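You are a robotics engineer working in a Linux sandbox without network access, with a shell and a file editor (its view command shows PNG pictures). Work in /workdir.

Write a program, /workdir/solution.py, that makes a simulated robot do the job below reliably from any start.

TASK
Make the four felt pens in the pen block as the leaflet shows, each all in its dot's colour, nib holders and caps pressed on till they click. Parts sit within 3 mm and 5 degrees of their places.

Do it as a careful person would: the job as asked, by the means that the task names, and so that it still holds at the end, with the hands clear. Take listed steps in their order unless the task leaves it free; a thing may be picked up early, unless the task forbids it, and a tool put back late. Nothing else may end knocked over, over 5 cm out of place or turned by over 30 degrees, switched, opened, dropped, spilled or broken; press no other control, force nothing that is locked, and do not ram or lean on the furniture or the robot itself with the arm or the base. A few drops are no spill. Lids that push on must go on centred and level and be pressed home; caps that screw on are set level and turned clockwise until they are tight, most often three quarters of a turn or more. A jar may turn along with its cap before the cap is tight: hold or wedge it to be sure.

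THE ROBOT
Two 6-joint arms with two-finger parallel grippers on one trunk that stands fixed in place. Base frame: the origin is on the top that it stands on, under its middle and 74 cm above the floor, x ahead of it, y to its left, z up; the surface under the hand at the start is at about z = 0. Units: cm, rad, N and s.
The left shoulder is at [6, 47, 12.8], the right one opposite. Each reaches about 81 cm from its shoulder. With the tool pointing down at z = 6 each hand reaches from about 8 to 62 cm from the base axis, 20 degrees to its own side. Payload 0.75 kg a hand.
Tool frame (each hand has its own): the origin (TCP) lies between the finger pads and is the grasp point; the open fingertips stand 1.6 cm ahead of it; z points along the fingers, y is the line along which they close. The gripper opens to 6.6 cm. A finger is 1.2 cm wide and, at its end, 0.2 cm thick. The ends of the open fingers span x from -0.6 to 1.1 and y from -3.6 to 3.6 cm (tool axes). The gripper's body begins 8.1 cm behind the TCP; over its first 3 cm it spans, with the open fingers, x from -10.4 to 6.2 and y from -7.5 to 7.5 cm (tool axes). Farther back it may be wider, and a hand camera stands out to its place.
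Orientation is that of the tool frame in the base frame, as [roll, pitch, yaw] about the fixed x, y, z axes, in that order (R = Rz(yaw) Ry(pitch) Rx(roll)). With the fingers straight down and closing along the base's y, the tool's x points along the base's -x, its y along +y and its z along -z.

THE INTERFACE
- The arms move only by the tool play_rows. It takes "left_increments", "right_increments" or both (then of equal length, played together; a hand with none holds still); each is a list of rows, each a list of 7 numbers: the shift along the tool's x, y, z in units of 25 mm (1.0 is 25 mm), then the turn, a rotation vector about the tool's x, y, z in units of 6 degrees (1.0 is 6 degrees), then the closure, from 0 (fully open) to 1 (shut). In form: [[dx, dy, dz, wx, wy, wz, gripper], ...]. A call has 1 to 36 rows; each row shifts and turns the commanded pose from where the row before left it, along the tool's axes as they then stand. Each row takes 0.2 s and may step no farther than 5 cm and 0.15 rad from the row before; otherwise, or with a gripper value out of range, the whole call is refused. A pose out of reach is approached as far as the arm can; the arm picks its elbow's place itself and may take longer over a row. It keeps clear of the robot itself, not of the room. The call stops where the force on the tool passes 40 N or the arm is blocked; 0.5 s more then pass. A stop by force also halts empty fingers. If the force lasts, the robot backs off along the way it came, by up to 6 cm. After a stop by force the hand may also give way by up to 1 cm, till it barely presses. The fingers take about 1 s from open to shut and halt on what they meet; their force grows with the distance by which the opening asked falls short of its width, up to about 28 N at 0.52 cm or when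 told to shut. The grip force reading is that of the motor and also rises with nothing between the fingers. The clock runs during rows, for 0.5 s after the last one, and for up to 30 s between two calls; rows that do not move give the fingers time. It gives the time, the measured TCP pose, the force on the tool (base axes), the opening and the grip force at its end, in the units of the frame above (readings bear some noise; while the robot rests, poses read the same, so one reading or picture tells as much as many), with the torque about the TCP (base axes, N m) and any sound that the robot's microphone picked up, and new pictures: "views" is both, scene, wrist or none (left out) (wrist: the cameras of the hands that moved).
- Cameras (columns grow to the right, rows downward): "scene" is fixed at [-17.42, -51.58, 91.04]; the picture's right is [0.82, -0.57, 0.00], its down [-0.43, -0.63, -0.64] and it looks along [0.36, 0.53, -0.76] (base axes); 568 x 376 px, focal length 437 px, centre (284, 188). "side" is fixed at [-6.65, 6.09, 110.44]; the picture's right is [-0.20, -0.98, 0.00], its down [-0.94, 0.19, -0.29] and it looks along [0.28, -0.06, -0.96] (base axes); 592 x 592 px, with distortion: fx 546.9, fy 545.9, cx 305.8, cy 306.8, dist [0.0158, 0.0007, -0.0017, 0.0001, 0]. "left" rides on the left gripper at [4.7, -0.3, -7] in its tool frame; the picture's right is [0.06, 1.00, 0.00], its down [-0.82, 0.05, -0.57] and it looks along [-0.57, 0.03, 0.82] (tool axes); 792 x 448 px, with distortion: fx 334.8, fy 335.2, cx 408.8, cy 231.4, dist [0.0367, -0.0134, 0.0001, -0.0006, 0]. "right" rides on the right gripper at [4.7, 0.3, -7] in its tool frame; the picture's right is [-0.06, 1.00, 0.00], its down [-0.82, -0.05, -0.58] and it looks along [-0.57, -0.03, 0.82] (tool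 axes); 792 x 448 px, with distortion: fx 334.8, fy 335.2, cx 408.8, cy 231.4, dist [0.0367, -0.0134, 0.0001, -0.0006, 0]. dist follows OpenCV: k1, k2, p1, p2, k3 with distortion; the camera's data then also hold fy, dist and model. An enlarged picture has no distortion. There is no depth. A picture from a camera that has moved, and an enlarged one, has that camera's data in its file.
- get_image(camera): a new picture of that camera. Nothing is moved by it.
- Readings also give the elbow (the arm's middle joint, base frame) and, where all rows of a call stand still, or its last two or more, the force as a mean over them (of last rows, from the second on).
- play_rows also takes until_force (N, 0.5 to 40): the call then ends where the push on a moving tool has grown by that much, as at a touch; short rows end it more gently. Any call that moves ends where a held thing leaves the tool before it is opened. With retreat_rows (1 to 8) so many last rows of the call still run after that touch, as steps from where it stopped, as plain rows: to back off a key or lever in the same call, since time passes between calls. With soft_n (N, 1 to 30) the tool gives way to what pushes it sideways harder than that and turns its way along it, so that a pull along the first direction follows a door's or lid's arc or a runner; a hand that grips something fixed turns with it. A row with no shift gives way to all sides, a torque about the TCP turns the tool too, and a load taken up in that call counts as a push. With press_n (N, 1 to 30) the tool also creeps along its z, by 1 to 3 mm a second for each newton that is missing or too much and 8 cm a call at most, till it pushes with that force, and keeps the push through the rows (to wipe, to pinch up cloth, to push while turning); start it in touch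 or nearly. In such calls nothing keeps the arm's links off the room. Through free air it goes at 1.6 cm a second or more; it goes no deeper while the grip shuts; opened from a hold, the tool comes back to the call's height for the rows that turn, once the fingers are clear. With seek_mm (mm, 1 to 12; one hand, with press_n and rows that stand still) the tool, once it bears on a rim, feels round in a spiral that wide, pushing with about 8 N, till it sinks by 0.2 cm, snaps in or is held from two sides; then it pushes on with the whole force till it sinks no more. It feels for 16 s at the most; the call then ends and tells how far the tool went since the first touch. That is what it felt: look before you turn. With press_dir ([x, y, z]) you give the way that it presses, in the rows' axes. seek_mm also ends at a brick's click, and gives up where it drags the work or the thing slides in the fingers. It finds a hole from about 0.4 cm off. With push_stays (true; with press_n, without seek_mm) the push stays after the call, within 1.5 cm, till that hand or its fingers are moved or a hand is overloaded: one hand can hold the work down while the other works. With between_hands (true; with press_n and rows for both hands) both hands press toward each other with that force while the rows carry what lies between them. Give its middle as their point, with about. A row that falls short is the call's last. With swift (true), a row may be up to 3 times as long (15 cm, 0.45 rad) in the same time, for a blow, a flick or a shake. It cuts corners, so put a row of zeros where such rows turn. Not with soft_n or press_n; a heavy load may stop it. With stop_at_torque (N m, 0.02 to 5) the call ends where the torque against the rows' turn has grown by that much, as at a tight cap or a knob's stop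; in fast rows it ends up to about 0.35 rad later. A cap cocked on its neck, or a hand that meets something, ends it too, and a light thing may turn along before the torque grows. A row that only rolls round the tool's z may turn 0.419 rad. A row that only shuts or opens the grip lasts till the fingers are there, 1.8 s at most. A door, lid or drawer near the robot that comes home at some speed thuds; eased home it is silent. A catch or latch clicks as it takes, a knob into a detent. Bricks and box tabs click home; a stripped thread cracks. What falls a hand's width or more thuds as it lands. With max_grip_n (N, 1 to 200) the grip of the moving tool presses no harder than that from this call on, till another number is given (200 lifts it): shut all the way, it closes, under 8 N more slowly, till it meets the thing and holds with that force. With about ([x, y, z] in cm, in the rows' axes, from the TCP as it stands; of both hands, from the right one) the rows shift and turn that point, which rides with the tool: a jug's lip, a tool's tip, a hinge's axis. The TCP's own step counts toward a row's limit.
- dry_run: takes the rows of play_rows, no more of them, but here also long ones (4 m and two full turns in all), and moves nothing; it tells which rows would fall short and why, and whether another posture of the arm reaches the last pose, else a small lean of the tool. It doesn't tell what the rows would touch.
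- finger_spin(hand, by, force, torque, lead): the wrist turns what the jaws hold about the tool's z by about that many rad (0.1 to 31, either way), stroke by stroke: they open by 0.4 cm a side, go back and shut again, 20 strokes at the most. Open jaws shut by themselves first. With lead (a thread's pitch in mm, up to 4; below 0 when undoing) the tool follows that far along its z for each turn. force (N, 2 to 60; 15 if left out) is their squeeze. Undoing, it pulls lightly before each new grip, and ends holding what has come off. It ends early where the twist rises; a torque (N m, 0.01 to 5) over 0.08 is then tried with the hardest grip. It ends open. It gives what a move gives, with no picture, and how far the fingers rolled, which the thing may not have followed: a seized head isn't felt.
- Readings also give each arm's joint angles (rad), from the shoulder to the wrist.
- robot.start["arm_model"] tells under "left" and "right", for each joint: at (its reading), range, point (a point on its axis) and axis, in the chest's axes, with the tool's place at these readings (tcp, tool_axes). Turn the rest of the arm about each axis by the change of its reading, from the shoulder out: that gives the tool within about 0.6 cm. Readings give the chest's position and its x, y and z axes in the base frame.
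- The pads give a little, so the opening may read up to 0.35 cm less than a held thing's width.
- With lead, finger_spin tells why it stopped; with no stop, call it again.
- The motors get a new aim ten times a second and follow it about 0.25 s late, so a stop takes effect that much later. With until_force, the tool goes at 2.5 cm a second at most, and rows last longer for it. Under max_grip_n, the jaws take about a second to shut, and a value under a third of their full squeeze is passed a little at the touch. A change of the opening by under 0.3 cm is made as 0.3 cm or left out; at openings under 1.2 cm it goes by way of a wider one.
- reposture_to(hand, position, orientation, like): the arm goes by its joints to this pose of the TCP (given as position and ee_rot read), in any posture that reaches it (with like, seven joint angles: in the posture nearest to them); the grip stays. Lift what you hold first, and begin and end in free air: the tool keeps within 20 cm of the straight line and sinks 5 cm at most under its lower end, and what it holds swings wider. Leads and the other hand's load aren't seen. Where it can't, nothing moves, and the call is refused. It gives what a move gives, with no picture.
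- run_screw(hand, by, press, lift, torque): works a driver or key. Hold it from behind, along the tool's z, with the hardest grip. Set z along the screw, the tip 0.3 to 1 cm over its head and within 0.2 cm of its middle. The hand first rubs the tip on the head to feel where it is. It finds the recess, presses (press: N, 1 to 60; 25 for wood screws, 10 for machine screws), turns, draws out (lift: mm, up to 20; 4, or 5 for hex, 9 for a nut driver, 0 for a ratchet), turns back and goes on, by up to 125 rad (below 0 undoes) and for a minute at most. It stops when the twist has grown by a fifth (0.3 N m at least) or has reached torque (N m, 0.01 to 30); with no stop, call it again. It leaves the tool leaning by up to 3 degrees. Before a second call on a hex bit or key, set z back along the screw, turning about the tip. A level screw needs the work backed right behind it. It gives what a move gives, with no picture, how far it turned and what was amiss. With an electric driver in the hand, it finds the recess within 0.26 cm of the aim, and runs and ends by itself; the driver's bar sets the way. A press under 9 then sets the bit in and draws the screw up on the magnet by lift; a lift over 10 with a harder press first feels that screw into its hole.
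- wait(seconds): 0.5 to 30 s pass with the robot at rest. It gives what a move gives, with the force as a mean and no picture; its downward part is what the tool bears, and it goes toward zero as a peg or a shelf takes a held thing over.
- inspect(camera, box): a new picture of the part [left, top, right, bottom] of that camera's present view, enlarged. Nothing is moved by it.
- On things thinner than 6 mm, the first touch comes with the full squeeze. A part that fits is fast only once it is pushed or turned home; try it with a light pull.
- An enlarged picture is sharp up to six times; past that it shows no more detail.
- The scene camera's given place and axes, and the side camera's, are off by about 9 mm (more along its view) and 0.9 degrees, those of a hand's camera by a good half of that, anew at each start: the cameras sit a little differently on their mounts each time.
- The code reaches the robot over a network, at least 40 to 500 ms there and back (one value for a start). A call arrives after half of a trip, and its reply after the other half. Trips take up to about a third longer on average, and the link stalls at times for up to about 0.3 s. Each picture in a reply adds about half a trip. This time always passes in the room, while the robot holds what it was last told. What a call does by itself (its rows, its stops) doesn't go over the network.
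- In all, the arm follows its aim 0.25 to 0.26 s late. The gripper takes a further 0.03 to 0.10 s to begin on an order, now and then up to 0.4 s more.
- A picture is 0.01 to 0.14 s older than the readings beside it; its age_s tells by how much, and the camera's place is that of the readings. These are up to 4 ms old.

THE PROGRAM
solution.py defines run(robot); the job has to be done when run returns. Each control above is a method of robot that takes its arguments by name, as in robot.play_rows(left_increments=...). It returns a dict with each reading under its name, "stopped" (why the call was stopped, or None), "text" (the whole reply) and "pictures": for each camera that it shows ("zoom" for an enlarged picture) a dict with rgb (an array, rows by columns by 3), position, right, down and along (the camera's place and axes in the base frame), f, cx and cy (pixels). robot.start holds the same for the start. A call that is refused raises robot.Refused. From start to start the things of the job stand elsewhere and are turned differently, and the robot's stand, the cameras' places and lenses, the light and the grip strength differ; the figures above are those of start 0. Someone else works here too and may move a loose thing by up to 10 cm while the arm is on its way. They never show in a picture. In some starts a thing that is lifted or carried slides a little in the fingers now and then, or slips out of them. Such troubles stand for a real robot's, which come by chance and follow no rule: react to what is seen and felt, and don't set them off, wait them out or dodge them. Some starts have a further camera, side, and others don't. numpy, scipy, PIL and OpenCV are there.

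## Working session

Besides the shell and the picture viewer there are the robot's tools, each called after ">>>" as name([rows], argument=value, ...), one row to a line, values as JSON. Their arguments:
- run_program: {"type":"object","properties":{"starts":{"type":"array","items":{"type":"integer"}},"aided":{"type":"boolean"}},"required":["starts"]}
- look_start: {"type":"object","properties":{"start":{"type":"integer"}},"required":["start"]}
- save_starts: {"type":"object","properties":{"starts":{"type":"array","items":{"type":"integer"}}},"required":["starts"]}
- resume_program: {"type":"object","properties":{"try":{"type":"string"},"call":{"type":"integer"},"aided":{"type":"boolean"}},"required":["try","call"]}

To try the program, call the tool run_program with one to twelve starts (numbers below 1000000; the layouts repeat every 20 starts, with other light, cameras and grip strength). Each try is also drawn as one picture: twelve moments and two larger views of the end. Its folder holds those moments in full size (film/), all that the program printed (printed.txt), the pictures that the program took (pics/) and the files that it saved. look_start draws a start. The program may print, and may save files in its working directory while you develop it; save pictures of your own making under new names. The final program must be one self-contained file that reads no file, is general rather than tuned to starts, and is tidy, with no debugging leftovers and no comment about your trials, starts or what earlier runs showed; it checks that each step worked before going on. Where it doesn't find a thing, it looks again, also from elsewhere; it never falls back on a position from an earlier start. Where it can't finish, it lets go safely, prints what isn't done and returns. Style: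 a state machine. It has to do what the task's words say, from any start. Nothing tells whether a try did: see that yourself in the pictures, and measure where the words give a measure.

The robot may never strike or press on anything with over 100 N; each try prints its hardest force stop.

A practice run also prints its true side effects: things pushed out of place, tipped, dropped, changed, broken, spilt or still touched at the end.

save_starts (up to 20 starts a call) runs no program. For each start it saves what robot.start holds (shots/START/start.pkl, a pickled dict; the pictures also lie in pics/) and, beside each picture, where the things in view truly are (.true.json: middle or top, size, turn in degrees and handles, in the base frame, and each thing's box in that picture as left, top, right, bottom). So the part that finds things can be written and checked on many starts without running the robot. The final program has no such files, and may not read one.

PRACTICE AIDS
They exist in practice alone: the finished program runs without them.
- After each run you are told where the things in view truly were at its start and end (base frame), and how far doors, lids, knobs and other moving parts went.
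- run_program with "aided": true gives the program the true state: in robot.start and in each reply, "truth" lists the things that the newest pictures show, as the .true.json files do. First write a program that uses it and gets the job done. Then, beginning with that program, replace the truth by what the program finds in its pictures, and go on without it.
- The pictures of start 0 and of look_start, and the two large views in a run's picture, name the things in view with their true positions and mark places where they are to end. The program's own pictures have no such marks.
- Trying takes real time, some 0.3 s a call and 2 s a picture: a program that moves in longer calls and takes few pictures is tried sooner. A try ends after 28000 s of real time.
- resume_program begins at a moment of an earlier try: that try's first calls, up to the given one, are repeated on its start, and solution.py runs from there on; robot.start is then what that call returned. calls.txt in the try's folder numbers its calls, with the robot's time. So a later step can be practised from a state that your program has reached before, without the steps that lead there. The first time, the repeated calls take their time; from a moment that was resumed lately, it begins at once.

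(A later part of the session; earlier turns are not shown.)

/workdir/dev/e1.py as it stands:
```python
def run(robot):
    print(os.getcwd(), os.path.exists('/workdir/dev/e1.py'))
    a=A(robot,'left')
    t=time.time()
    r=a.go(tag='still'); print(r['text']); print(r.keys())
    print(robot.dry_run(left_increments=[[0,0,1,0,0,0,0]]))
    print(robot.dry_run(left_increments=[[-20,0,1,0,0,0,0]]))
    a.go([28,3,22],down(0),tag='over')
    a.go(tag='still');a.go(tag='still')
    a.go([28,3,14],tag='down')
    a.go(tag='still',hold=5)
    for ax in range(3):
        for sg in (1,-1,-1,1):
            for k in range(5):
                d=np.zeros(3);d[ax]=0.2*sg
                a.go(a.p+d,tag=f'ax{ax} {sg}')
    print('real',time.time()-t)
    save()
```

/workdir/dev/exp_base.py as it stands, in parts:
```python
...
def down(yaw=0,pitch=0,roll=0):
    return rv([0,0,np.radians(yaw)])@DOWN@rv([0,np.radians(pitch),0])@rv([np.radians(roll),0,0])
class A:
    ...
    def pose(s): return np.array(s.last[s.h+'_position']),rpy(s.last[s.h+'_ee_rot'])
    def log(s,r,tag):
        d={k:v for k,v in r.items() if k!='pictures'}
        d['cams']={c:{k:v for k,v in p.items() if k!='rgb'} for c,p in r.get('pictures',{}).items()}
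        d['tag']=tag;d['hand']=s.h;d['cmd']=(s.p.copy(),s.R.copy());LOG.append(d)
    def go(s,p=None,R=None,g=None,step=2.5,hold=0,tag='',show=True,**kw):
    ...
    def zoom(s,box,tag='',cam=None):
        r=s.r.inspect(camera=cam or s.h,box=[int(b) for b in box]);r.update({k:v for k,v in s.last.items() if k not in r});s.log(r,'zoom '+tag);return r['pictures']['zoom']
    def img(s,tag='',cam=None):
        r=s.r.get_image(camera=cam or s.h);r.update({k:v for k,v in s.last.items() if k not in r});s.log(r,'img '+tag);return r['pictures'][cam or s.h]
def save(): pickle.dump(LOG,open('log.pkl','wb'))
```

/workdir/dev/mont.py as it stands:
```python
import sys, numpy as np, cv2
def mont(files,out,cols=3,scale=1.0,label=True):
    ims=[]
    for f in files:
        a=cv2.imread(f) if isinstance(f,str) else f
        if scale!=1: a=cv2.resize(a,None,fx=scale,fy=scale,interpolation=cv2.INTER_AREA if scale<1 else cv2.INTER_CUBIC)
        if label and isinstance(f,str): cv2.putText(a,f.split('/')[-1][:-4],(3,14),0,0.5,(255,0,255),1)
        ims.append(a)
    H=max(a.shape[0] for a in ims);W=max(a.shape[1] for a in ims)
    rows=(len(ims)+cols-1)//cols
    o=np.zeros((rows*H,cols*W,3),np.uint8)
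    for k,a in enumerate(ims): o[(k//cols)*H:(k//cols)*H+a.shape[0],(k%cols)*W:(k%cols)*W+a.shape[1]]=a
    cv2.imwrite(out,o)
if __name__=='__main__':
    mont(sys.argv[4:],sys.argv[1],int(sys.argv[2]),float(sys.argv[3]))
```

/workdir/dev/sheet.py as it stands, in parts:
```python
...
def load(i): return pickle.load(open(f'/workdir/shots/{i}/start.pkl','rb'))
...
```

```bash
cd /workdir; cat > dev/kin.py <<'E'
import numpy as np, pickle
from scipy.spatial.transform import Rotation as Rot
def rpy(a): return Rot.from_euler('xyz',a).as_matrix()
def rv(v): return Rot.from_rotvec(v).as_matrix()
def logv(R): return Rot.from_matrix(R).as_rotvec()
J=[0,1,3,4,5,6]
class Kin:
    def __init__(s,start,h):
        m=start['arm_model'][h];c=np.array(start['chest position']);
        s.q0=np.array(m['at'])[J];s.ax=np.array(m['axis'])[J];s.ax/=np.linalg.norm(s.ax,axis=1)[:,None]
        c=np.array(start[h+'_position'])-np.array(m['tcp'])
        s.pt=np.array(m['point'])[J]+c;s.p0=np.array(m['tcp'])+c
        U,_,V=np.linalg.svd(np.array(m['tool_axes']).T);s.R0=U@V
        s.rng=np.array(m['range'])[J]
    def fk(s,q,jac=False):
        R=np.eye(3);t=np.zeros(3);A=[];P=[]
        for i in range(6):
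            A.append(R@s.ax[i]);P.append(R@s.pt[i]+t)
            Ri=rv(s.ax[i]*(q[i]-s.q0[i]));t=R@(s.pt[i]-Ri@s.pt[i])+t;R=R@Ri
        p=R@s.p0+t;Rt=R@s.R0
        if not jac: return p,Rt
        A=np.array(A);P=np.array(P)
        return p,Rt,np.vstack([np.cross(A,p-P).T,A.T])
    def ik(s,p,R,q):
        q=np.array(q,float)
        for _ in range(30):
            a,B,Jm=s.fk(q,True);e=np.r_[p-a,logv(R@B.T)]
            if np.abs(e).max()<1e-7: break
            q+=np.linalg.solve(Jm,e)
        return q
E
cat > dev/an1.py <<'E'
import sys; sys.path.insert(0,'/workdir/dev')
from kin import *
np.set_printoptions(precision=1,suppress=True,linewidth=200)
st=pickle.load(open('shots/0/start.pkl','rb'));K=Kin(st,'left')
L=pickle.load(open('runs/003_start0/log.pkl','rb'))
qp=None
for d in L:
    q=np.array(d['left_joint angles'])[J];p,R=K.fk(q)
    qc=K.ik(*d['cmd'],q)
    if qp is None: qp=q;qcp=qc
    print(f"{d['tag']:8s}",'fkerr mm',10*(p-d['left_position']),'dcmd',1000*(qc-qcp),'dq',1000*(q-qp),'q-qc',1000*(q-qc))
    qp=q;qcp=qc
E
python3 dev/an1.py
```

```text
still    fkerr mm [-0.1 -0.1 -0. ] dcmd [0. 0. 0. 0. 0. 0.] dq [0. 0. 0. 0. 0. 0.] q-qc [ 0.4  1.1 -1.3 -0.1  1.8 -0.2]
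over     fkerr mm [-0.1 -0.2 -0.4] dcmd [ 421.7  481.3 -685.7    0.6  190.9  425.5] dq [ 424.  482. -684.    0.  192.  424.] q-qc [ 2.7  1.8  0.4 -0.7  2.9 -1.7]
still    fkerr mm [-0.2 -0.2 -0.5] dcmd [-0. -0.  0. -0. -0. -0.] dq [ 0.  3. -5.  0.  2.  0.] q-qc [ 2.7  4.8 -4.6 -0.7  4.9 -1.7]
still    fkerr mm [-0.1 -0.3 -0.1] dcmd [-0. -0.  0.  0. -0. -0.] dq [ 0.  0. -2.  0.  0.  0.] q-qc [ 2.7  4.8 -6.6 -0.7  4.9 -1.7]
down     fkerr mm [-0.3  0.  -0.7] dcmd [  -0.   -19.8  300.6   -0.  -280.8   -0.2] dq [   0.   -1.  300.    0. -278.    0.] q-qc [ 2.7 23.6 -7.2 -0.7  7.8 -1.5]
still    fkerr mm [-0.5  0.2 -0.6] dcmd [ 0.  0. -0.  0.  0.  0.] dq [ 0. -2.  4.  0. -2.  0.] q-qc [ 2.7 21.6 -3.2 -0.7  5.8 -1.5]
ax0 1    fkerr mm [-0.1 -0.1 -0.6] dcmd [-3.6  3.5 -5.8 -0.   2.3 -3.6] dq [-3.  0.  0.  0.  0.  0.] q-qc [ 3.3 18.   2.6 -0.7  3.5  2.1]
ax0 1    fkerr mm [-0.1 -0.3  0.3] dcmd [-3.6  3.6 -5.9 -0.   2.3 -3.6] dq [-4. -2. -4.  0.  0. -2.] q-qc [ 2.9 12.5  4.5 -0.7  1.1  3.7]
ax0 1    fkerr mm [-0.3 -0.9  0.3] dcmd [-3.6  3.6 -6.  -0.   2.4 -3.6] dq [-3.  0. -7.  0.  2. -3.] q-qc [ 3.5  8.8  3.5 -0.7  0.8  4.3]
ax0 1    fkerr mm [-0.1 -0.3 -0.2] dcmd [-3.6  3.7 -6.1 -0.   2.4 -3.6] dq [-4.  0. -7. -2.  5. -6.] q-qc [ 3.1  5.2  2.6 -2.7  3.4  1.9]
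ax0 1    fkerr mm [ 0.1  0.2 -0.2] dcmd [-3.6  3.7 -6.1 -0.   2.4 -3.6] dq [ -2.   0. -10.  -1.   4.  -1.] q-qc [ 4.7  1.5 -1.3 -3.7  4.9  4.5]
ax0 -1   fkerr mm [0.1 0.1 0.3] dcmd [ 3.6 -3.7  6.1  0.  -2.4  3.6] dq [ 0.  0. -2.  0.  1.  0.] q-qc [ 1.1  5.2 -9.4 -3.7  8.4  0.9]
ax0 -1   fkerr mm [0.3 0.2 0.3] dcmd [ 3.6 -3.7  6.1  0.  -2.4  3.6] dq [2. 0. 0. 0. 0. 1.] q-qc [ -0.5   8.8 -15.5  -3.7  10.8  -1.7]
ax0 -1   fkerr mm [ 0.4 -0.2  0.5] dcmd [ 3.6 -3.6  6.   0.  -2.4  3.6] dq [ 4.  0.  4.  0. -1.  4.] q-qc [ -0.1  12.5 -17.5  -3.7  12.1  -1.3]
ax0 -1   fkerr mm [ 0.5 -0.4  0.2] dcmd [ 3.6 -3.6  5.9  0.  -2.3  3.6] dq [ 3.  0.  8.  0. -4.  3.] q-qc [ -0.7  16.  -15.4  -3.7  10.5  -1.9]
ax0 -1   fkerr mm [-0.4 -0.4  0.1] dcmd [ 3.6 -3.5  5.8  0.  -2.3  3.6] dq [ 4.  0.  6.  0. -2.  4.] q-qc [ -0.3  19.6 -15.2  -3.7  10.8  -1.5]
ax0 -1   fkerr mm [-0.4 -0.4  0.1] dcmd [ 3.6 -3.5  5.8  0.  -2.3  3.6] dq [ 3.  0.  5.  0. -1.  3.] q-qc [ -1.   23.1 -16.   -3.7  12.   -2.1]
ax0 -1   fkerr mm [-0.1 -0.1 -0.3] dcmd [ 3.7 -3.5  5.7  0.  -2.2  3.7] dq [ 4.  0.  7.  0. -4.  4.] q-qc [ -0.6  26.5 -14.7  -3.7  10.2  -1.8]
ax0 -1   fkerr mm [-0.1  0.2 -0.8] dcmd [ 3.7 -3.4  5.6  0.  -2.2  3.7] dq [ 3.  0.  7.  0. -1.  3.] q-qc [ -1.3  30.  -13.3  -3.7  11.4  -2.5]
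ax0 -1   fkerr mm [ 0.  -0.2  0.2] dcmd [ 3.7 -3.4  5.5  0.  -2.2  3.7] dq [ 4. -5.  7.  0. -6.  4.] q-qc [ -1.   28.4 -11.8  -3.7   7.6  -2.2]
ax0 -1   fkerr mm [-0.3 -0.7  0. ] dcmd [ 3.7 -3.3  5.5  0.  -2.1  3.7] dq [ 5. -4.  3.  0.  0.  3.] q-qc [  0.3  27.7 -14.3  -3.7   9.7  -2.8]
ax0 1    fkerr mm [-0.  -0.2 -0.7] dcmd [-3.7  3.3 -5.5 -0.   2.1 -3.7] dq [ 0.  0.  2. -2.  0.  0.] q-qc [ 4.  24.4 -6.8 -5.7  7.6  0.8]
ax0 1    fkerr mm [ 0.3  0.4 -0.3] dcmd [-3.7  3.4 -5.5 -0.   2.2 -3.7] dq [-4. -1.  0.  0.  0.  0.] q-qc [ 3.7 20.  -1.3 -5.7  5.4  4.5]
ax0 1    fkerr mm [ 0.   0.1 -0.4] dcmd [-3.7  3.4 -5.6 -0.   2.2 -3.7] dq [-3.  0. -2.  0.  0. -5.] q-qc [ 4.4 16.5  2.3 -5.7  3.2  3.2]
ax0 1    fkerr mm [ 0.5 -0.  -0.3] dcmd [-3.7  3.5 -5.7 -0.   2.2 -3.7] dq [-4.  0. -7.  0.  2. -2.] q-qc [ 4.  13.1  1.  -5.7  3.   4.9]
ax0 1    fkerr mm [-0.3 -0.2 -0.6] dcmd [-3.6  3.5 -5.8 -0.   2.3 -3.6] dq [-3.  0. -7.  0.  4. -3.] q-qc [ 4.7  9.6 -0.2 -5.7  4.8  5.5]
ax1 1    fkerr mm [ 0.2  0.  -0.5] dcmd [-1.8 -7.  11.5 -0.  -4.5 -1.8] dq [-2.  0. -1.  0.  0. -2.] q-qc [  4.5  16.6 -12.7  -5.7   9.3   5.3]
ax1 1    fkerr mm [ 0.3  0.  -0.5] dcmd [-1.8 -7.  11.4 -0.  -4.4 -1.8] dq [-3.  0. 15.  0. -6. -2.] q-qc [ 3.3 23.5 -9.1 -5.7  7.7  5.2]
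ax1 1    fkerr mm [ 0.1  0.2 -0.7] dcmd [-1.9 -6.9 11.3 -0.  -4.4 -1.9] dq [-2.  0.  6.  0. -1. -3.] q-qc [  3.2  30.4 -14.4  -5.7  11.    4. ]
ax1 1    fkerr mm [-0.5  0.1 -1.1] dcmd [-1.9 -6.8 11.1 -0.  -4.3 -1.9] dq [ 0. -7. 14.  0. -6.  0.] q-qc [  5.   30.3 -11.5  -5.7   9.3   5.9]
ax1 1    fkerr mm [ 0.8 -0.1  0.1] dcmd [-1.9 -6.8 11.  -0.  -4.2 -1.9] dq [-4. -9. 10.  0. -5. -4.] q-qc [  2.9  28.1 -12.5  -5.7   8.5   3.8]
ax1 -1   fkerr mm [ 0.8 -0.2 -0.2] dcmd [  1.9   6.8 -11.    0.    4.2   1.9] dq [0. 0. 0. 0. 0. 0.] q-qc [ 1.  21.3 -1.5 -5.7  4.3  1.9]
ax1 -1   fkerr mm [ 0.1  0.1 -0.6] dcmd [  1.9   6.8 -11.1   0.    4.3   1.9] dq [ 0.  0. -9.  0.  4.  0.] q-qc [-0.8 14.4  0.6 -5.7  4.   0. ]
ax1 -1   fkerr mm [ 0.3  0.1 -0. ] dcmd [  1.9   6.9 -11.3   0.    4.4   1.9] dq [ 0. -2. -8.  0.  3.  0.] q-qc [-2.7  5.5  3.9 -5.7  2.7 -1.8]
ax1 -1   fkerr mm [-0.1 -0.3  0.3] dcmd [  1.8   7.  -11.4   0.    4.4   1.8] dq [  4.   0. -14.   0.   5.   2.] q-qc [-0.5 -1.4  1.3 -5.7  3.3 -1.7]
ax1 -1   fkerr mm [-0.2 -0.4  0.4] dcmd [  1.8   7.  -11.5   0.    4.5   1.8] dq [ 2.  7. -9.  0.  2.  2.] q-qc [-0.3 -1.4  3.8 -5.7  0.8 -1.5]
ax1 -1   fkerr mm [ 0.7 -0.  -0.2] dcmd [  1.8   7.1 -11.7   0.    4.6   1.8] dq [  1.   7. -11.   0.   5.   2.] q-qc [-1.1 -1.5  4.5 -5.7  1.2 -1.3]
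ax1 -1   fkerr mm [-0.  -0.5  0.2] dcmd [  1.8   7.1 -11.8   0.    4.7   1.8] dq [  2.   9. -17.   0.   7.   1.] q-qc [-0.9  0.3 -0.7 -5.7  3.5 -2.1]
ax1 -1   fkerr mm [-0.2 -0.2 -0.4] dcmd [  1.8   7.2 -12.    0.    4.8   1.8] dq [ 2.  7. -9.  0.  4.  2.] q-qc [-0.7  0.1  2.2 -5.7  2.7 -1.9]
ax1 -1   fkerr mm [-0.4 -0.2 -0.8] dcmd [  1.8   7.3 -12.1   0.    4.8   1.8] dq [  2.   7. -12.   0.   5.   2.] q-qc [-0.5 -0.2  2.4 -5.7  2.9 -1.7]
ax1 -1   fkerr mm [ 0.1 -0.1 -0.4] dcmd [  1.8   7.4 -12.3   0.    4.9   1.8] dq [  1.   7. -10.   0.   2.   2.] q-qc [-1.3 -0.5  4.7 -5.7 -0.  -1.4]
ax1 1    fkerr mm [ 0.   0.2 -0.5] dcmd [-1.8 -7.4 12.3 -0.  -4.9 -1.8] dq [0. 0. 0. 0. 1. 0.] q-qc [ 0.5  6.8 -7.6 -5.7  5.9  0.3]
ax1 1    fkerr mm [ 0.2 -0.   0.4] dcmd [-1.8 -7.3 12.1 -0.  -4.8 -1.8] dq [ 0.  0.  5.  0. -1.  0.] q-qc [  2.3  14.1 -14.8  -5.7   9.7   2.1]
ax1 1    fkerr mm [-0.  -0.2  0.1] dcmd [-1.8 -7.2 12.  -0.  -4.8 -1.8] dq [-1.  0. 12.  0. -4.  0.] q-qc [  3.1  21.3 -14.7  -5.7  10.5   3.9]
ax1 1    fkerr mm [-0.2 -0.5  0.1] dcmd [-1.8 -7.1 11.8 -0.  -4.7 -1.8] dq [ 0.  0. 10.  0. -3. -2.] q-qc [  4.9  28.5 -16.5  -5.7  12.2   3.7]
ax1 1    fkerr mm [ 0.4 -0.  -0.3] dcmd [-1.8 -7.1 11.7 -0.  -4.6 -1.8] dq [-4. -5. 13.  0. -6. -2.] q-qc [  2.7  30.6 -15.2  -5.7  10.8   3.5]
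ax2 1    fkerr mm [ 0.4 -0.1 -0. ] dcmd [ 0.  -0.6 -5.6 -0.   6.3  0. ] dq [ 0. -2.  1.  0.  0.  0.] q-qc [ 2.7 29.2 -8.6 -5.7  4.5  3.5]
ax2 1    fkerr mm [ 0.5 -0.  -0.5] dcmd [ 0.  -0.6 -5.7 -0.   6.3  0. ] dq [0. 0. 0. 0. 4. 0.] q-qc [ 2.7 29.8 -2.9 -5.7  2.2  3.5]
ax2 1    fkerr mm [ 0.2 -0.2 -0.1] dcmd [ 0.  -0.6 -5.8 -0.   6.3  0. ] dq [ 0. -2.  0.  0.  5.  0.] q-qc [ 2.7 28.4  2.9 -5.7  0.9  3.5]
ax2 1    fkerr mm [ 0.2 -0.2 -0.6] dcmd [ 0.  -0.5 -5.9 -0.   6.4  0. ] dq [  0.   0. -10.   0.   9.   0.] q-qc [ 2.7 28.9 -1.3 -5.7  3.5  3.5]
ax2 1    fkerr mm [ 0.3 -0.1  0.5] dcmd [ 0.  -0.5 -5.9 -0.   6.4  0. ] dq [ 0. -2. -5.  0.  5.  0.] q-qc [ 2.7 27.3 -0.3 -5.7  2.1  3.5]
ax2 -1   fkerr mm [-0.2  0.3 -0.2] dcmd [-0.   0.5  5.9  0.  -6.4 -0. ] dq [0. 0. 0. 0. 2. 0.] q-qc [ 2.7 26.9 -6.3 -5.7 10.5  3.5]
ax2 -1   fkerr mm [ 0.2 -0.2 -0.1] dcmd [-0.   0.5  5.9  0.  -6.4 -0. ] dq [ 0.  0.  1.  0. -9.  0.] q-qc [  2.7  26.4 -11.1  -5.7   7.9   3.5]
ax2 -1   fkerr mm [ 0.  -0.2 -0.1] dcmd [-0.   0.6  5.8  0.  -6.3 -0. ] dq [ 0.  0.  4.  0. -5.  0.] q-qc [  2.7  25.8 -12.9  -5.7   9.2   3.5]
ax2 -1   fkerr mm [ 0.3 -0.1  0.2] dcmd [-0.   0.6  5.7  0.  -6.3 -0. ] dq [ 0. -1.  7.  0. -7.  0.] q-qc [  2.7  24.2 -11.6  -5.7   8.5   3.5]
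ax2 -1   fkerr mm [ 0.1 -0.4  0. ] dcmd [-0.   0.6  5.6  0.  -6.3 -0. ] dq [ 0.  0.  5.  0. -5.  0.] q-qc [  2.7  23.6 -12.2  -5.7   9.8   3.5]
ax2 -1   fkerr mm [ 0.1 -0.2 -0.4] dcmd [-0.   0.7  5.5  0.  -6.2 -0. ] dq [ 0.  0.  5.  0. -5.  0.] q-qc [  2.7  22.9 -12.8  -5.7  11.    3.5]
ax2 -1   fkerr mm [ 0.2 -0.2 -0.6] dcmd [-0.   0.7  5.5  0.  -6.2 -0. ] dq [ 0.  0.  2.  0. -6.  0.] q-qc [  2.7  22.1 -16.2  -5.7  11.2   3.5]
ax2 -1   fkerr mm [ 0.1  0.  -0.4] dcmd [-0.   0.8  5.4  0.  -6.2 -0. ] dq [ 0.  0.  9.  0. -8.  0.] q-qc [  2.7  21.4 -12.6  -5.7   9.4   3.5]
ax2 -1   fkerr mm [ 0.1 -0.1 -0.1] dcmd [-0.   0.8  5.3  0.  -6.2 -0. ] dq [ 0. -2.  2.  0. -4.  0.] q-qc [  2.7  18.5 -16.   -5.7  11.6   3.5]
ax2 -1   fkerr mm [ 0.3 -0.4  0.2] dcmd [-0.   0.9  5.3  0.  -6.1 -0. ] dq [ 0.  0.  7.  0. -7.  0.] q-qc [  2.7  17.6 -14.2  -5.7  10.7   3.5]
ax2 1    fkerr mm [ 0.2 -0.3 -0.1] dcmd [ 0.  -0.9 -5.3 -0.   6.1  0. ] dq [0. 0. 1. 0. 0. 0.] q-qc [ 2.7 18.5 -8.  -5.7  4.6  3.5]
ax2 1    fkerr mm [ 0.1 -0.1 -0.5] dcmd [ 0.  -0.8 -5.3 -0.   6.2  0. ] dq [0. 0. 0. 0. 5. 0.] q-qc [ 2.7 19.4 -2.6 -5.7  3.4  3.5]
ax2 1    fkerr mm [ 0.3 -0.3 -0.5] dcmd [ 0.  -0.8 -5.4 -0.   6.2  0. ] dq [ 0.  0. -1.  0.  2.  0.] q-qc [ 2.7 20.1  1.8 -5.7 -0.8  3.5]
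ax2 1    fkerr mm [ 0.1 -0.4  0.5] dcmd [ 0.  -0.7 -5.5 -0.   6.2  0. ] dq [ 0. -2. -6.  0.  9.  0.] q-qc [ 2.7 18.9  1.2 -5.7  2.   3.5]
ax2 1    fkerr mm [-0.  -0.1  0.2] dcmd [ 0.  -0.7 -5.5 -0.   6.2  0. ] dq [ 0.  0. -5.  0.  7.  0.] q-qc [ 2.7 19.6  1.8 -5.7  2.8  3.5]
```

```bash
cd /workdir; cat > dev/ortho.py <<'E'
import pickle, numpy as np, cv2, sys
sys.path.insert(0,'dev')
from mont import mont
def load(i): return pickle.load(open(f'/workdir/shots/{i}/start.pkl','rb'))
def proj(p,X):
    d=X-p['position'];z=d@p['along'];x=d@p['right']/z;y=d@p['down']/z
    if 'dist' in p:
        k=p['dist'];r2=x*x+y*y;s=1+k[0]*r2+k[1]*r2*r2;x,y=x*s,y*s
    return np.stack([p['cx']+p['f']*x,p['cy']+p.get('fy',p['f'])*y],-1)
ims=[]
for i in range(20):
    s=load(i);p=s['pictures']['side']
    if p['along'][2]>-0.7 and s['pictures']['scene']['along'][2]<p['along'][2]: p=s['pictures']['scene']
    ys=np.arange(60,-72,-1/3.);xs=np.arange(72,-4,-1/3.)
    X=np.stack([*np.meshgrid(xs,ys,indexing='ij'),np.zeros((len(xs),len(ys)))],-1)
    uv=proj(p,X).astype(np.float32)
    im=cv2.remap(p['rgb'],uv[...,0],uv[...,1],cv2.INTER_LINEAR)[...,::-1].copy()
    for x in range(0,71,10):
        for y in range(-70,61,10): cv2.circle(im,(int((60-y)*3),int((72-x)*3)),1,(255,0,255) if y else (0,0,255),-1)
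    cv2.putText(im,str(i),(5,25),0,0.8,(0,0,255),2);ims.append(im)
mont(ims,'viz/a.png',4)
E
python3 dev/ortho.py
```

```text
(no output)
```

View /workdir/viz/a.png

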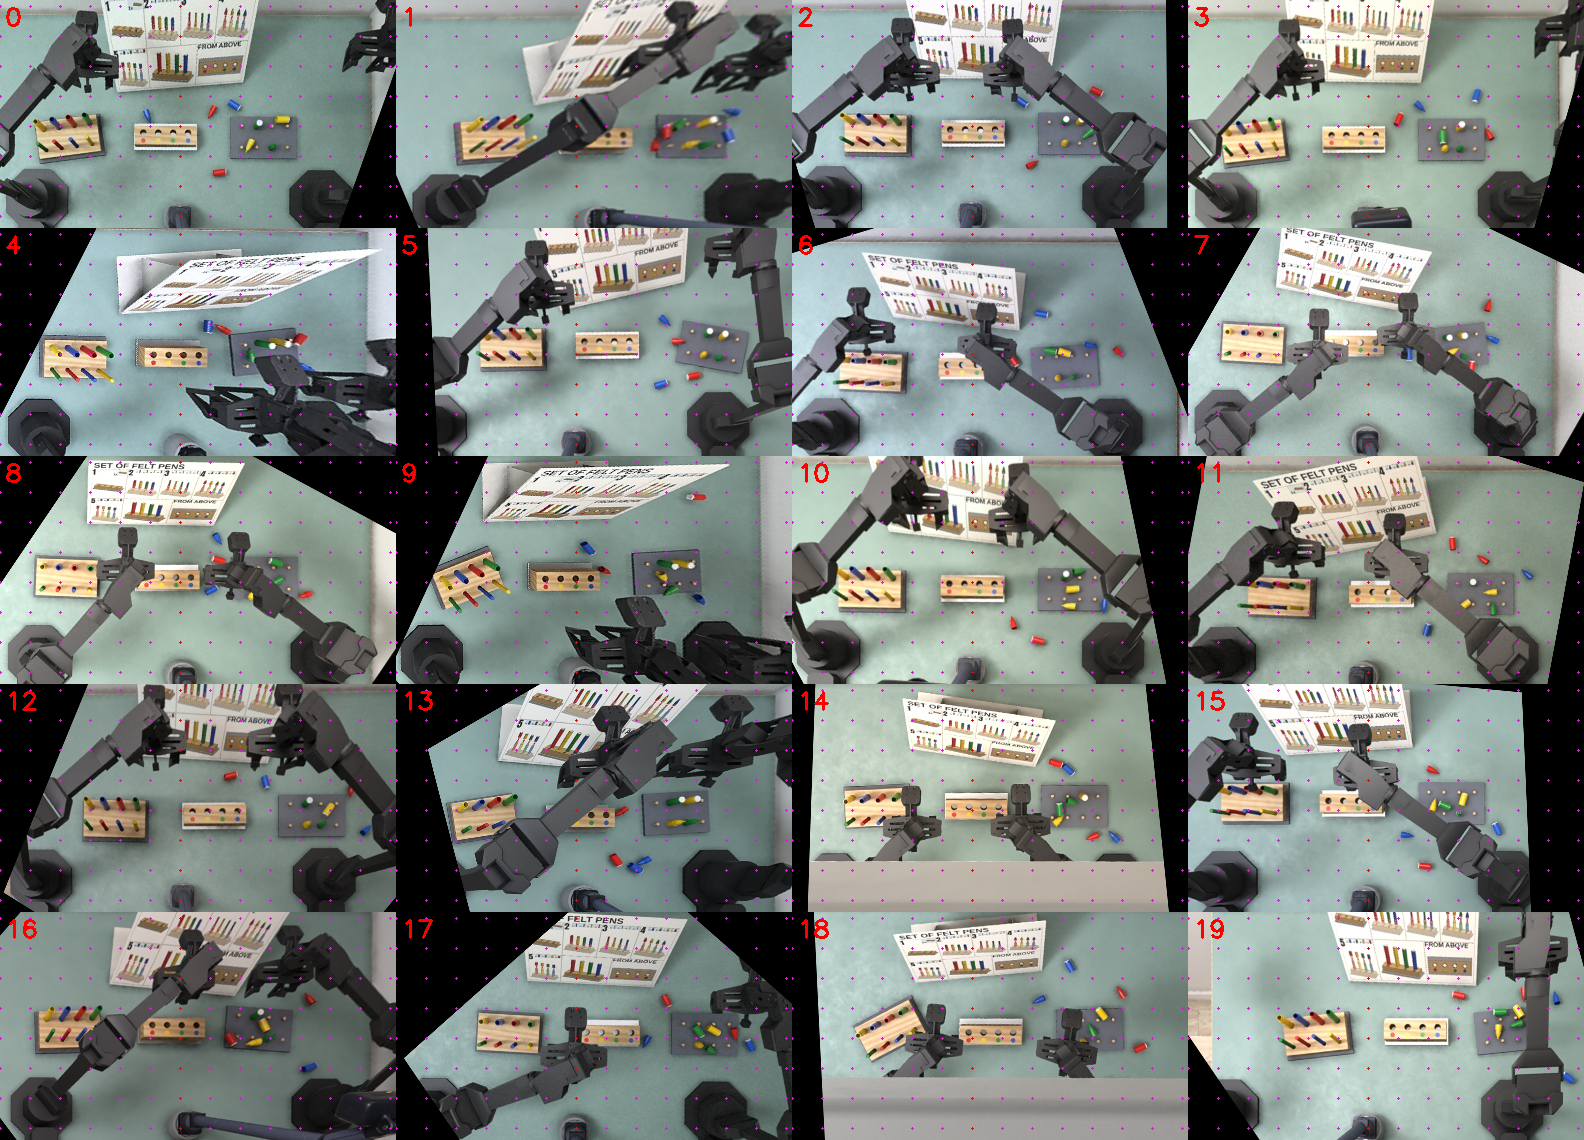

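```bash
cd /workdir; cat > dev/e2.py <<'E'
def box_at(a,X,w):
    p,R=a.pose()
    sg=-1 if a.h=='left' else 1
    c=p+R@np.array([4.7,0.3*sg,-7]);al=R@np.array([-0.57,-0.03*sg,0.82]);ri=R@np.array([-0.06*sg,1,0]);dn=np.cross(al,ri)
    d=np.array(X)-c;u=408.8+335*d@ri/(d@al);v=231.4+335*d@dn/(d@al);h=w*448/792
    u=np.clip(u,w/2,792-w/2);v=np.clip(v,h/2,448-h/2)
    return [u-w/2,v-h/2,u+w/2,v+h/2]
def run(robot):
    a=A(robot,'left');b=A(robot,'right')
    t=time.time()
    for p,R in [([24,36,22],down(0)),([24,36,16],down(0)),([20,36,16],down(0,0)),([22,30,16],down(25,0)),([24,42,16],down(-25,0)),
                ([26,36,18],down(0,20)),([18,36,18],down(0,-20)),([27,30,18],down(80,0)),([27,42,18],down(-80,0))]:
        a.go(p,R,tag='rack',hold=2);a.img('rack')
    a.go([30.7,29.4,13],down(0),tag='barrel');a.zoom(box_at(a,[30.9,29.4,8],300),'barrel')
    a.go([23.9,28.4,14],down(0),tag='core');a.zoom(box_at(a,[23.9,28.4,8],300),'core')
    a.go([26,20,20],down(0))
    for p,R in [([24,4,20],down(0)),([24,4,12],down(0)),([26,4,8],down(0)),([24,-3,12],down(0)),([24,11,12],down(0)),([20,4,12],down(0)),([24,8,12],down(-40)),([24,0,12],down(40)),([24,4,14],down(0,20)),([20,4,12],down(0,-20))]:
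        a.go(p,R,tag='block',hold=2);a.img('block')
    a.go([24,4,12],down(0))
    for g in (0,0.3,0.5,0.7,1.0):
        a.go(g=g,hold=6,tag='grip');a.zoom([230,100,580,298],'grip')
    a.go([24,30,24],down(0),g=0)
    b.go([24,-28,22],down(0));b.img('mat')
    b.go([22,-28,12],down(0));b.img('mat')
    b.go([30.5,-25.5,8],down(0));b.zoom(box_at(b,[30.5,-25.5,3],300),'cap')
    b.go([23.5,-30.5,8],down(0));b.zoom(box_at(b,[23.5,-30.5,3],300),'nib')
    b.go([23.8,-22.9,6],down(0));b.zoom(box_at(b,[23.8,-22.9,1.6],300),'nib')
    b.go([23.8,-22.9,6],down(70));b.zoom(box_at(b,[23.8,-22.9,1.6],300),'nib')
    b.go([23.8,-22.9,12],down(0))
    b.go([15.3,-13.4,6],down(0));b.zoom(box_at(b,[15.3,-13.4,1.1],300),'cap')
    b.go([15.3,-13.4,6],down(70));b.zoom(box_at(b,[15.3,-13.4,1.1],300),'cap')
    b.go([20,-10,14],down(0))
    for p,R in [([24,4,20],down(0)),([24,4,12],down(0)),([24,-3,12],down(0)),([24,8,12],down(-40)),([24,0,12],down(40)),([24,4,14],down(0,20)),([20,4,12],down(0,-20))]:
        b.go(p,R,tag='block',hold=2);b.img('block')
    print('real',time.time()-t)
    save()
E
cat dev/exp_base.py dev/e2.py > solution.py
```

```text
(no output)
```

>>> run_program(starts=[0], aided=true)

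```text
start 0: the program ran to its end; ended at 130 s after 87 calls; force stops 0; side effects: none; picture: runs/004_start0/film.png
truly, at the start (base frame, cm): red pen barrel middle [30.2, 34.3, 5.3], turned -82.0 degrees; red ink core middle [22.6, 38.3, 5.7], turned -82.0 degrees; yellow pen barrel middle [28.8, 44.2, 5.3], turned -82.0 degrees; yellow ink core middle [23.9, 28.4, 5.7], turned -82.0 degrees; green pen barrel middle [30.9, 29.4, 5.3], turned -82.0 degrees; green ink core middle [21.9, 43.3, 5.7], turned -82.0 degrees; blue pen barrel middle [29.5, 39.3, 5.3], turned -82.0 degrees; blue ink core middle [23.3, 33.4, 5.7], turned -82.0 degrees; red nib holder middle [35.1, -10.6, 0.9], turned 151.0 degrees; red jumbo cap middle [15.3, -13.4, 1.1], turned 97.0 degrees; yellow nib holder middle [23.8, -22.9, 1.6], turned 100.0 degrees; yellow jumbo cap middle [32.6, -33.9, 1.8], turned 0.0 degrees; green nib holder middle [23.5, -30.5, 3.1], turned -90.0 degrees; green jumbo cap middle [30.5, -25.5, 2.8], turned -90.0 degrees; blue nib holder middle [33.6, 10.3, 0.8], turned 147.0 degrees; blue jumbo cap middle [37.6, -18.1, 1.1], turned 57.0 degrees
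truly, at the end (base frame, cm): red pen barrel middle [30.2, 34.3, 5.3], turned -82.0 degrees; red ink core middle [22.6, 38.3, 5.7], turned -82.0 degrees; yellow pen barrel middle [28.8, 44.2, 5.3], turned -82.0 degrees; yellow ink core middle [23.9, 28.4, 5.7], turned -82.0 degrees; green pen barrel middle [30.9, 29.4, 5.3], turned -82.0 degrees; green ink core middle [21.9, 43.3, 5.7], turned -82.0 degrees; blue pen barrel middle [29.5, 39.3, 5.3], turned -82.0 degrees; blue ink core middle [23.3, 33.4, 5.7], turned -82.0 degrees; red nib holder middle [35.1, -10.6, 0.9], turned 151.0 degrees; red jumbo cap middle [15.3, -13.4, 1.1], turned 97.0 degrees; yellow nib holder middle [23.8, -22.9, 1.6], turned 100.0 degrees; yellow jumbo cap middle [32.6, -33.9, 1.8], turned 0.0 degrees; green nib holder middle [23.5, -30.5, 3.1], turned -91.0 degrees; green jumbo cap middle [30.5, -25.5, 2.8], turned -90.0 degrees; blue nib holder middle [33.6, 10.3, 0.8], turned 147.0 degrees; blue jumbo cap middle [37.6, -18.1, 1.1], turned 57.0 degrees
    t=79.5 cmd [24.  4. 12.] err [ 0.64 -0.07 -0.13] rot [ 0.21  6.7  -0.04] F [-0.4, 0.8, -0.4] w 0.0 gf 21.9 stop None
           t=83.2 cmd [24. 30. 24.] err [ 2.33 -0.33 -0.4 ] rot [-0.3   6.93 -0.3 ] F [4.2, -2.9, 2.0] w 6.59 gf 0.1 stop None
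           t=86.0 cmd [ 24. -28.  22.] err [ 0.11 -0.07 -0.18] rot [-0.61 -0.23  0.09] F [1.3, 1.2, 1.1] w 6.59 gf 0.1 stop None
           t=88.3 cmd [ 22. -28.  12.] err [ 0.19 -0.07  0.27] rot [-0.09 -0.63  0.03] F [0.7, 0.3, 1.9] w 6.59 gf 0.0 stop None
           t=90.3 cmd [ 30.5 -25.5   8. ] err [-0.12 -0.45 -0.09] rot [-0.78 -0.    0.02] F [-2.6, -3.0, 0.1] w 6.59 gf 0.1 stop None
           t=92.3 cmd [ 23.5 -30.5   8. ] err [ 0.25 -0.12 -0.16] rot [-0.72 -0.06  0.03] F [3.8, 2.4, 0.6] w 6.59 gf 0.1 stop None
           t=94.4 cmd [ 23.8 -22.9   6. ] err [ 0.01 -0.47 -0.08] rot [-0.89 -0.11  0.03] F [-1.5, -2.7, 0.2] w 6.59 gf 0.1 stop None
           t=97.8 cmd [ 23.8 -22.9   6. ] err [ 0.11 -0.31 -0.09] rot [-0.55 -0.32 -0.18] F [-0.2, -0.3, 1.2] w 6.59 gf 0.1 stop None
           t=101.2 cmd [ 23.8 -22.9  12. ] err [ 0.11 -0.39 -0.62] rot [-1.52 -0.12  0.09] F [0.3, 0.4, -2.6] w 6.59 gf 0.0 stop None
           t=103.2 cmd [ 15.3 -13.4   6. ] err [ 0.1  -0.72 -0.3 ] rot [-1.12 -0.69  0.08] F [-1.4, -3.7, 0.2] w 6.59 gf 0.1 stop None
           t=106.8 cmd [ 15.3 -13.4   6. ] err [ 0.21 -0.48 -0.29] rot [-0.99 -0.71  0.11] F [-0.6, -1.4, -0.4] w 6.59 gf 0.1 stop None
           t=110.4 cmd [ 20. -10.  14.] err [ 0.1  -0.37 -0.37] rot [-0.77 -0.69  0.72] F [-0.9, -4.2, -1.5] w 6.59 gf 0.0 stop None
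block      t=113.0 cmd [24.  4. 20.] err [ 0.15 -0.15 -0.24] rot [-0.78 -0.58  0.32] F [-1.5, -4.1, -0.4] w 6.59 gf 0.0 stop None
block      t=115.4 cmd [24.  4. 12.] err [ 0.17 -0.21 -1.6 ] rot [-2.21 -0.24  0.49] F [4.8, 9.5, 1.3] w 6.59 gf 0.1 stop None
block      t=117.7 cmd [24. -3. 12.] err [ 0.09 -0.13 -1.07] rot [-2.15 -0.12  0.03] F [3.1, 8.4, 0.0] w 6.59 gf 0.1 stop None
block      t=120.2 cmd [24.  8. 12.] err [ 0.23 -0.6  -0.52] rot [-0.94 -0.64  1.57] F [-1.3, -4.1, -0.3] w 6.59 gf 0.0 stop None
block      t=124.2 cmd [24.  0. 12.] err [ 0.12 -0.64 -1.35] rot [-2.39 -0.16  1.14] F [2.8, 8.1, 0.1] w 6.59 gf 0.0 stop None
block      t=127.3 cmd [24.  4. 14.] err [ 0.16 -0.72 -0.5 ] rot [-1.05 -0.7   1.5 ] F [-4.6, -8.0, -3.2] w 6.59 gf 0.1 stop None
block      t=129.6 cmd [20.  4. 12.] err [ 1.22 -0.72 -1.1 ] rot [-2.22 10.85  1.39] F [2.2, 8.7, 0.1] w 6.59 gf 0.1 stop None
real 174.03353071212769
```

```bash
cd /workdir; head -32 runs/004*/printed.txt | cut -c1-150; p=runs/004_start0/pics; ls $p/*.png | tr '\n' ' ' | sed "s#$p/##g"; python3 dev/mont.py viz/a.png 3 0.66 $(ls $p/*.png | sed -n 5,25p)
```

```text
rack       t=2.6 cmd [24. 36. 22.] err [ 0.19 -0.18  0.13] rot [-0.09 -0.23 -0.21] F [3.0, -1.8, 1.9] w 6.59 gf 0.1 stop None
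rack       t=4.8 cmd [24. 36. 16.] err [ 0.04 -0.1   0.37] rot [-0.26 -0.51 -0.32] F [0.0, -0.2, 2.4] w 6.59 gf 0.0 stop None
rack       t=6.8 cmd [20. 36. 16.] err [ 0.24 -0.19  0.04] rot [-0.21 -0.34  0.03] F [3.1, -2.3, 1.2] w 6.59 gf 0.2 stop None
rack       t=9.3 cmd [22. 30. 16.] err [-0.15  0.26 -0.07] rot [0.14 0.19 0.01] F [-1.9, 2.7, -1.8] w 6.59 gf 0.1 stop None
rack       t=12.6 cmd [24. 42. 16.] err [ 0.27 -0.16  0.  ] rot [-0.54 -0.26 -0.13] F [3.4, -1.2, 0.6] w 6.59 gf 0.0 stop None
rack       t=15.4 cmd [26. 36. 18.] err [-0.13  0.03 -0.07] rot [-0.19  0.11 -0.31] F [-4.3, 1.2, -2.4] w 6.59 gf 0.1 stop None
rack       t=18.4 cmd [18. 36. 18.] err [ 0.06 -0.16  0.18] rot [-0.46 -0.51  0.04] F [1.0, -1.9, 1.2] w 6.59 gf 0.1 stop None
rack       t=22.4 cmd [27. 30. 18.] err [-0.21  0.09 -0.09] rot [-0.04 -0.2  -0.61] F [-3.1, 3.0, -2.1] w 6.59 gf 0.0 stop None
rack       t=28.9 cmd [27. 42. 18.] err [ 0.22 -0.13 -0.01] rot [-0.41  0.02 -0.19] F [3.2, -1.2, 0.3] w 6.59 gf 0.1 stop None
barrel     t=32.5 cmd [30.7 29.4 13. ] err [-0.34  0.18 -0.11] rot [-0.09  0.23 -0.21] F [-4.6, 2.4, -1.0] w 6.59 gf 0.2 stop None
core       t=34.3 cmd [23.9 28.4 14. ] err [ 0.22 -0.2  -0.08] rot [-0.38 -0.29 -0.21] F [2.8, -3.1, 0.1] w 6.59 gf 0.0 stop None
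           t=36.6 cmd [26. 20. 20.] err [-0.15  0.23 -0.18] rot [-0.09 -0.11 -0.26] F [-3.1, 3.3, -2.4] w 6.59 gf 0.1 stop None
block      t=39.3 cmd [24.  4. 20.] err [-0.13  0.08 -0.17] rot [ 0.21 -0.17 -0.32] F [-2.7, 6.6, -2.6] w 6.59 gf 0.0 stop None
block      t=41.7 cmd [24.  4. 12.] err [-0.08 -0.14  0.33] rot [-0.21 -0.29 -0.32] F [-0.4, -1.2, 1.9] w 6.59 gf 0.1 stop None
block      t=43.8 cmd [26.  4.  8.] err [-0.04 -0.15  0.33] rot [-0.09 -0.29  0.03] F [-0.5, 0.4, 0.9] w 6.59 gf 0.0 stop None
block      t=46.3 cmd [24. -3. 12.] err [-0.11  0.01 -0.07] rot [ 0.32 -0.17 -0.38] F [-1.8, 9.3, -1.9] w 6.59 gf 0.2 stop None
block      t=49.1 cmd [24. 11. 12.] err [ 0.02 -0.11 -0.63] rot [1.01 0.23 0.03] F [3.1, -6.1, 0.9] w 6.59 gf 0.1 stop None
block      t=51.5 cmd [20.  4. 12.] err [-0.12  0.18 -0.09] rot [ 0.21 -0.29 -0.32] F [-1.4, 5.9, -1.6] w 6.59 gf 0.1 stop None
block      t=54.4 cmd [24.  8. 12.] err [-0.06 -0.12 -0.85] rot [ 1.13 -0.05  0.08] F [1.9, -6.5, -0.6] w 6.59 gf 0.0 stop None
block      t=58.5 cmd [24.  0. 12.] err [ 0.11  0.05 -0.08] rot [ 0.53 -0.31 -0.2 ] F [-3.0, 6.6, -2.2] w 6.59 gf 0.0 stop None
block      t=61.5 cmd [24.  4. 14.] err [-0.09 -0.05 -0.61] rot [ 0.73 -0.12 -0.06] F [-1.3, 2.5, -1.4] w 6.59 gf 0.1 stop None
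block      t=63.9 cmd [20.  4. 12.] err [ 0.73 -0.19 -0.43] rot [ 1.28  7.22 -0.24] F [1.8, -7.4, -0.5] w 6.59 gf 0.0 stop None
           t=65.8 cmd [24.  4. 12.] err [ 0.65  0.08 -0.09] rot [0.2  6.47 0.08] F [-3.6, 6.2, -0.9] w 6.59 gf 0.0 stop None
grip       t=68.0 cmd [24.  4. 12.] err [ 0.59  0.   -0.1 ] rot [ 0.32  6.7  -0.04] F [-1.8, 5.0, -0.7] w 6.59 gf 0.1 stop None
grip       t=70.9 cmd [24.  4. 12.] err [ 0.6  -0.03 -0.09] rot [ 0.21  6.7  -0.04] F [-2.1, 3.9, -0.5] w 4.6 gf 0.2 stop None
grip       t=73.8 cmd [24.  4. 12.] err [ 0.64 -0.06 -0.09] rot [ 0.21  6.7  -0.04] F [-1.6, 4.6, -0.6] w 3.3 gf 0.1 stop None
grip       t=76.7 cmd [24.  4. 12.] err [ 0.64 -0.07 -0.1 ] rot [ 0.21  6.7  -0.04] F [-0.8, 0.1, 0.5] w 1.99 gf 0.1 stop None
grip       t=79.5 cmd [24.  4. 12.] err [ 0.64 -0.07 -0.13] rot [ 0.21  6.7  -0.04] F [-0.4, 0.8, -0.4] w 0.0 gf 21.9 stop None
           t=83.2 cmd [24. 30. 24.] err [ 2.33 -0.33 -0.4 ] rot [-0.3   6.93 -0.3 ] F [4.2, -2.9, 2.0] w 6.59 gf 0.1 stop None
           t=86.0 cmd [ 24. -28.  22.] err [ 0.11 -0.07 -0.18] rot [-0.61 -0.23  0.09] F [1.3, 1.2, 1.1] w 6.59 gf 0.1 stop None
           t=88.3 cmd [ 22. -28.  12.] err [ 0.19 -0.07  0.27] rot [-0.09 -0.63  0.03] F [0.7, 0.3, 1.9] w 6.59 gf 0.0 stop None
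           t=90.3 cmd [ 30.5 -25.5   8. ] err [-0.12 -0.45 -0.09] rot [-0.78 -0.    0.02] F [-2.6, -3.0, 0.1] w 6.59 gf 0.1 stop None
000_left.png 000_right.png 000_scene.png 000_side.png 002_left.png 004_left.png 007_left.png 009_left.png 012_left.png 014_left.png 017_left.png 019_left.png 022_left.png 024_zoom.png 027_zoom.png 030_left.png 033_left.png 035_left.png 038_left.png 040_left.png 043_left.png 045_left.png 048_left.png 050_left.png 053_left.png 056_zoom.png 059_zoom.png 061_zoom.png 064_zoom.png 066_zoom.png 070_right.png 073_right.png 075_zoom.png 077_zoom.png 080_zoom.png 082_zoom.png 086_zoom.png 089_zoom.png 093_right.png 095_right.png 097_right.png 100_right.png 102_right.png 105_right.png 107_right.png 
```

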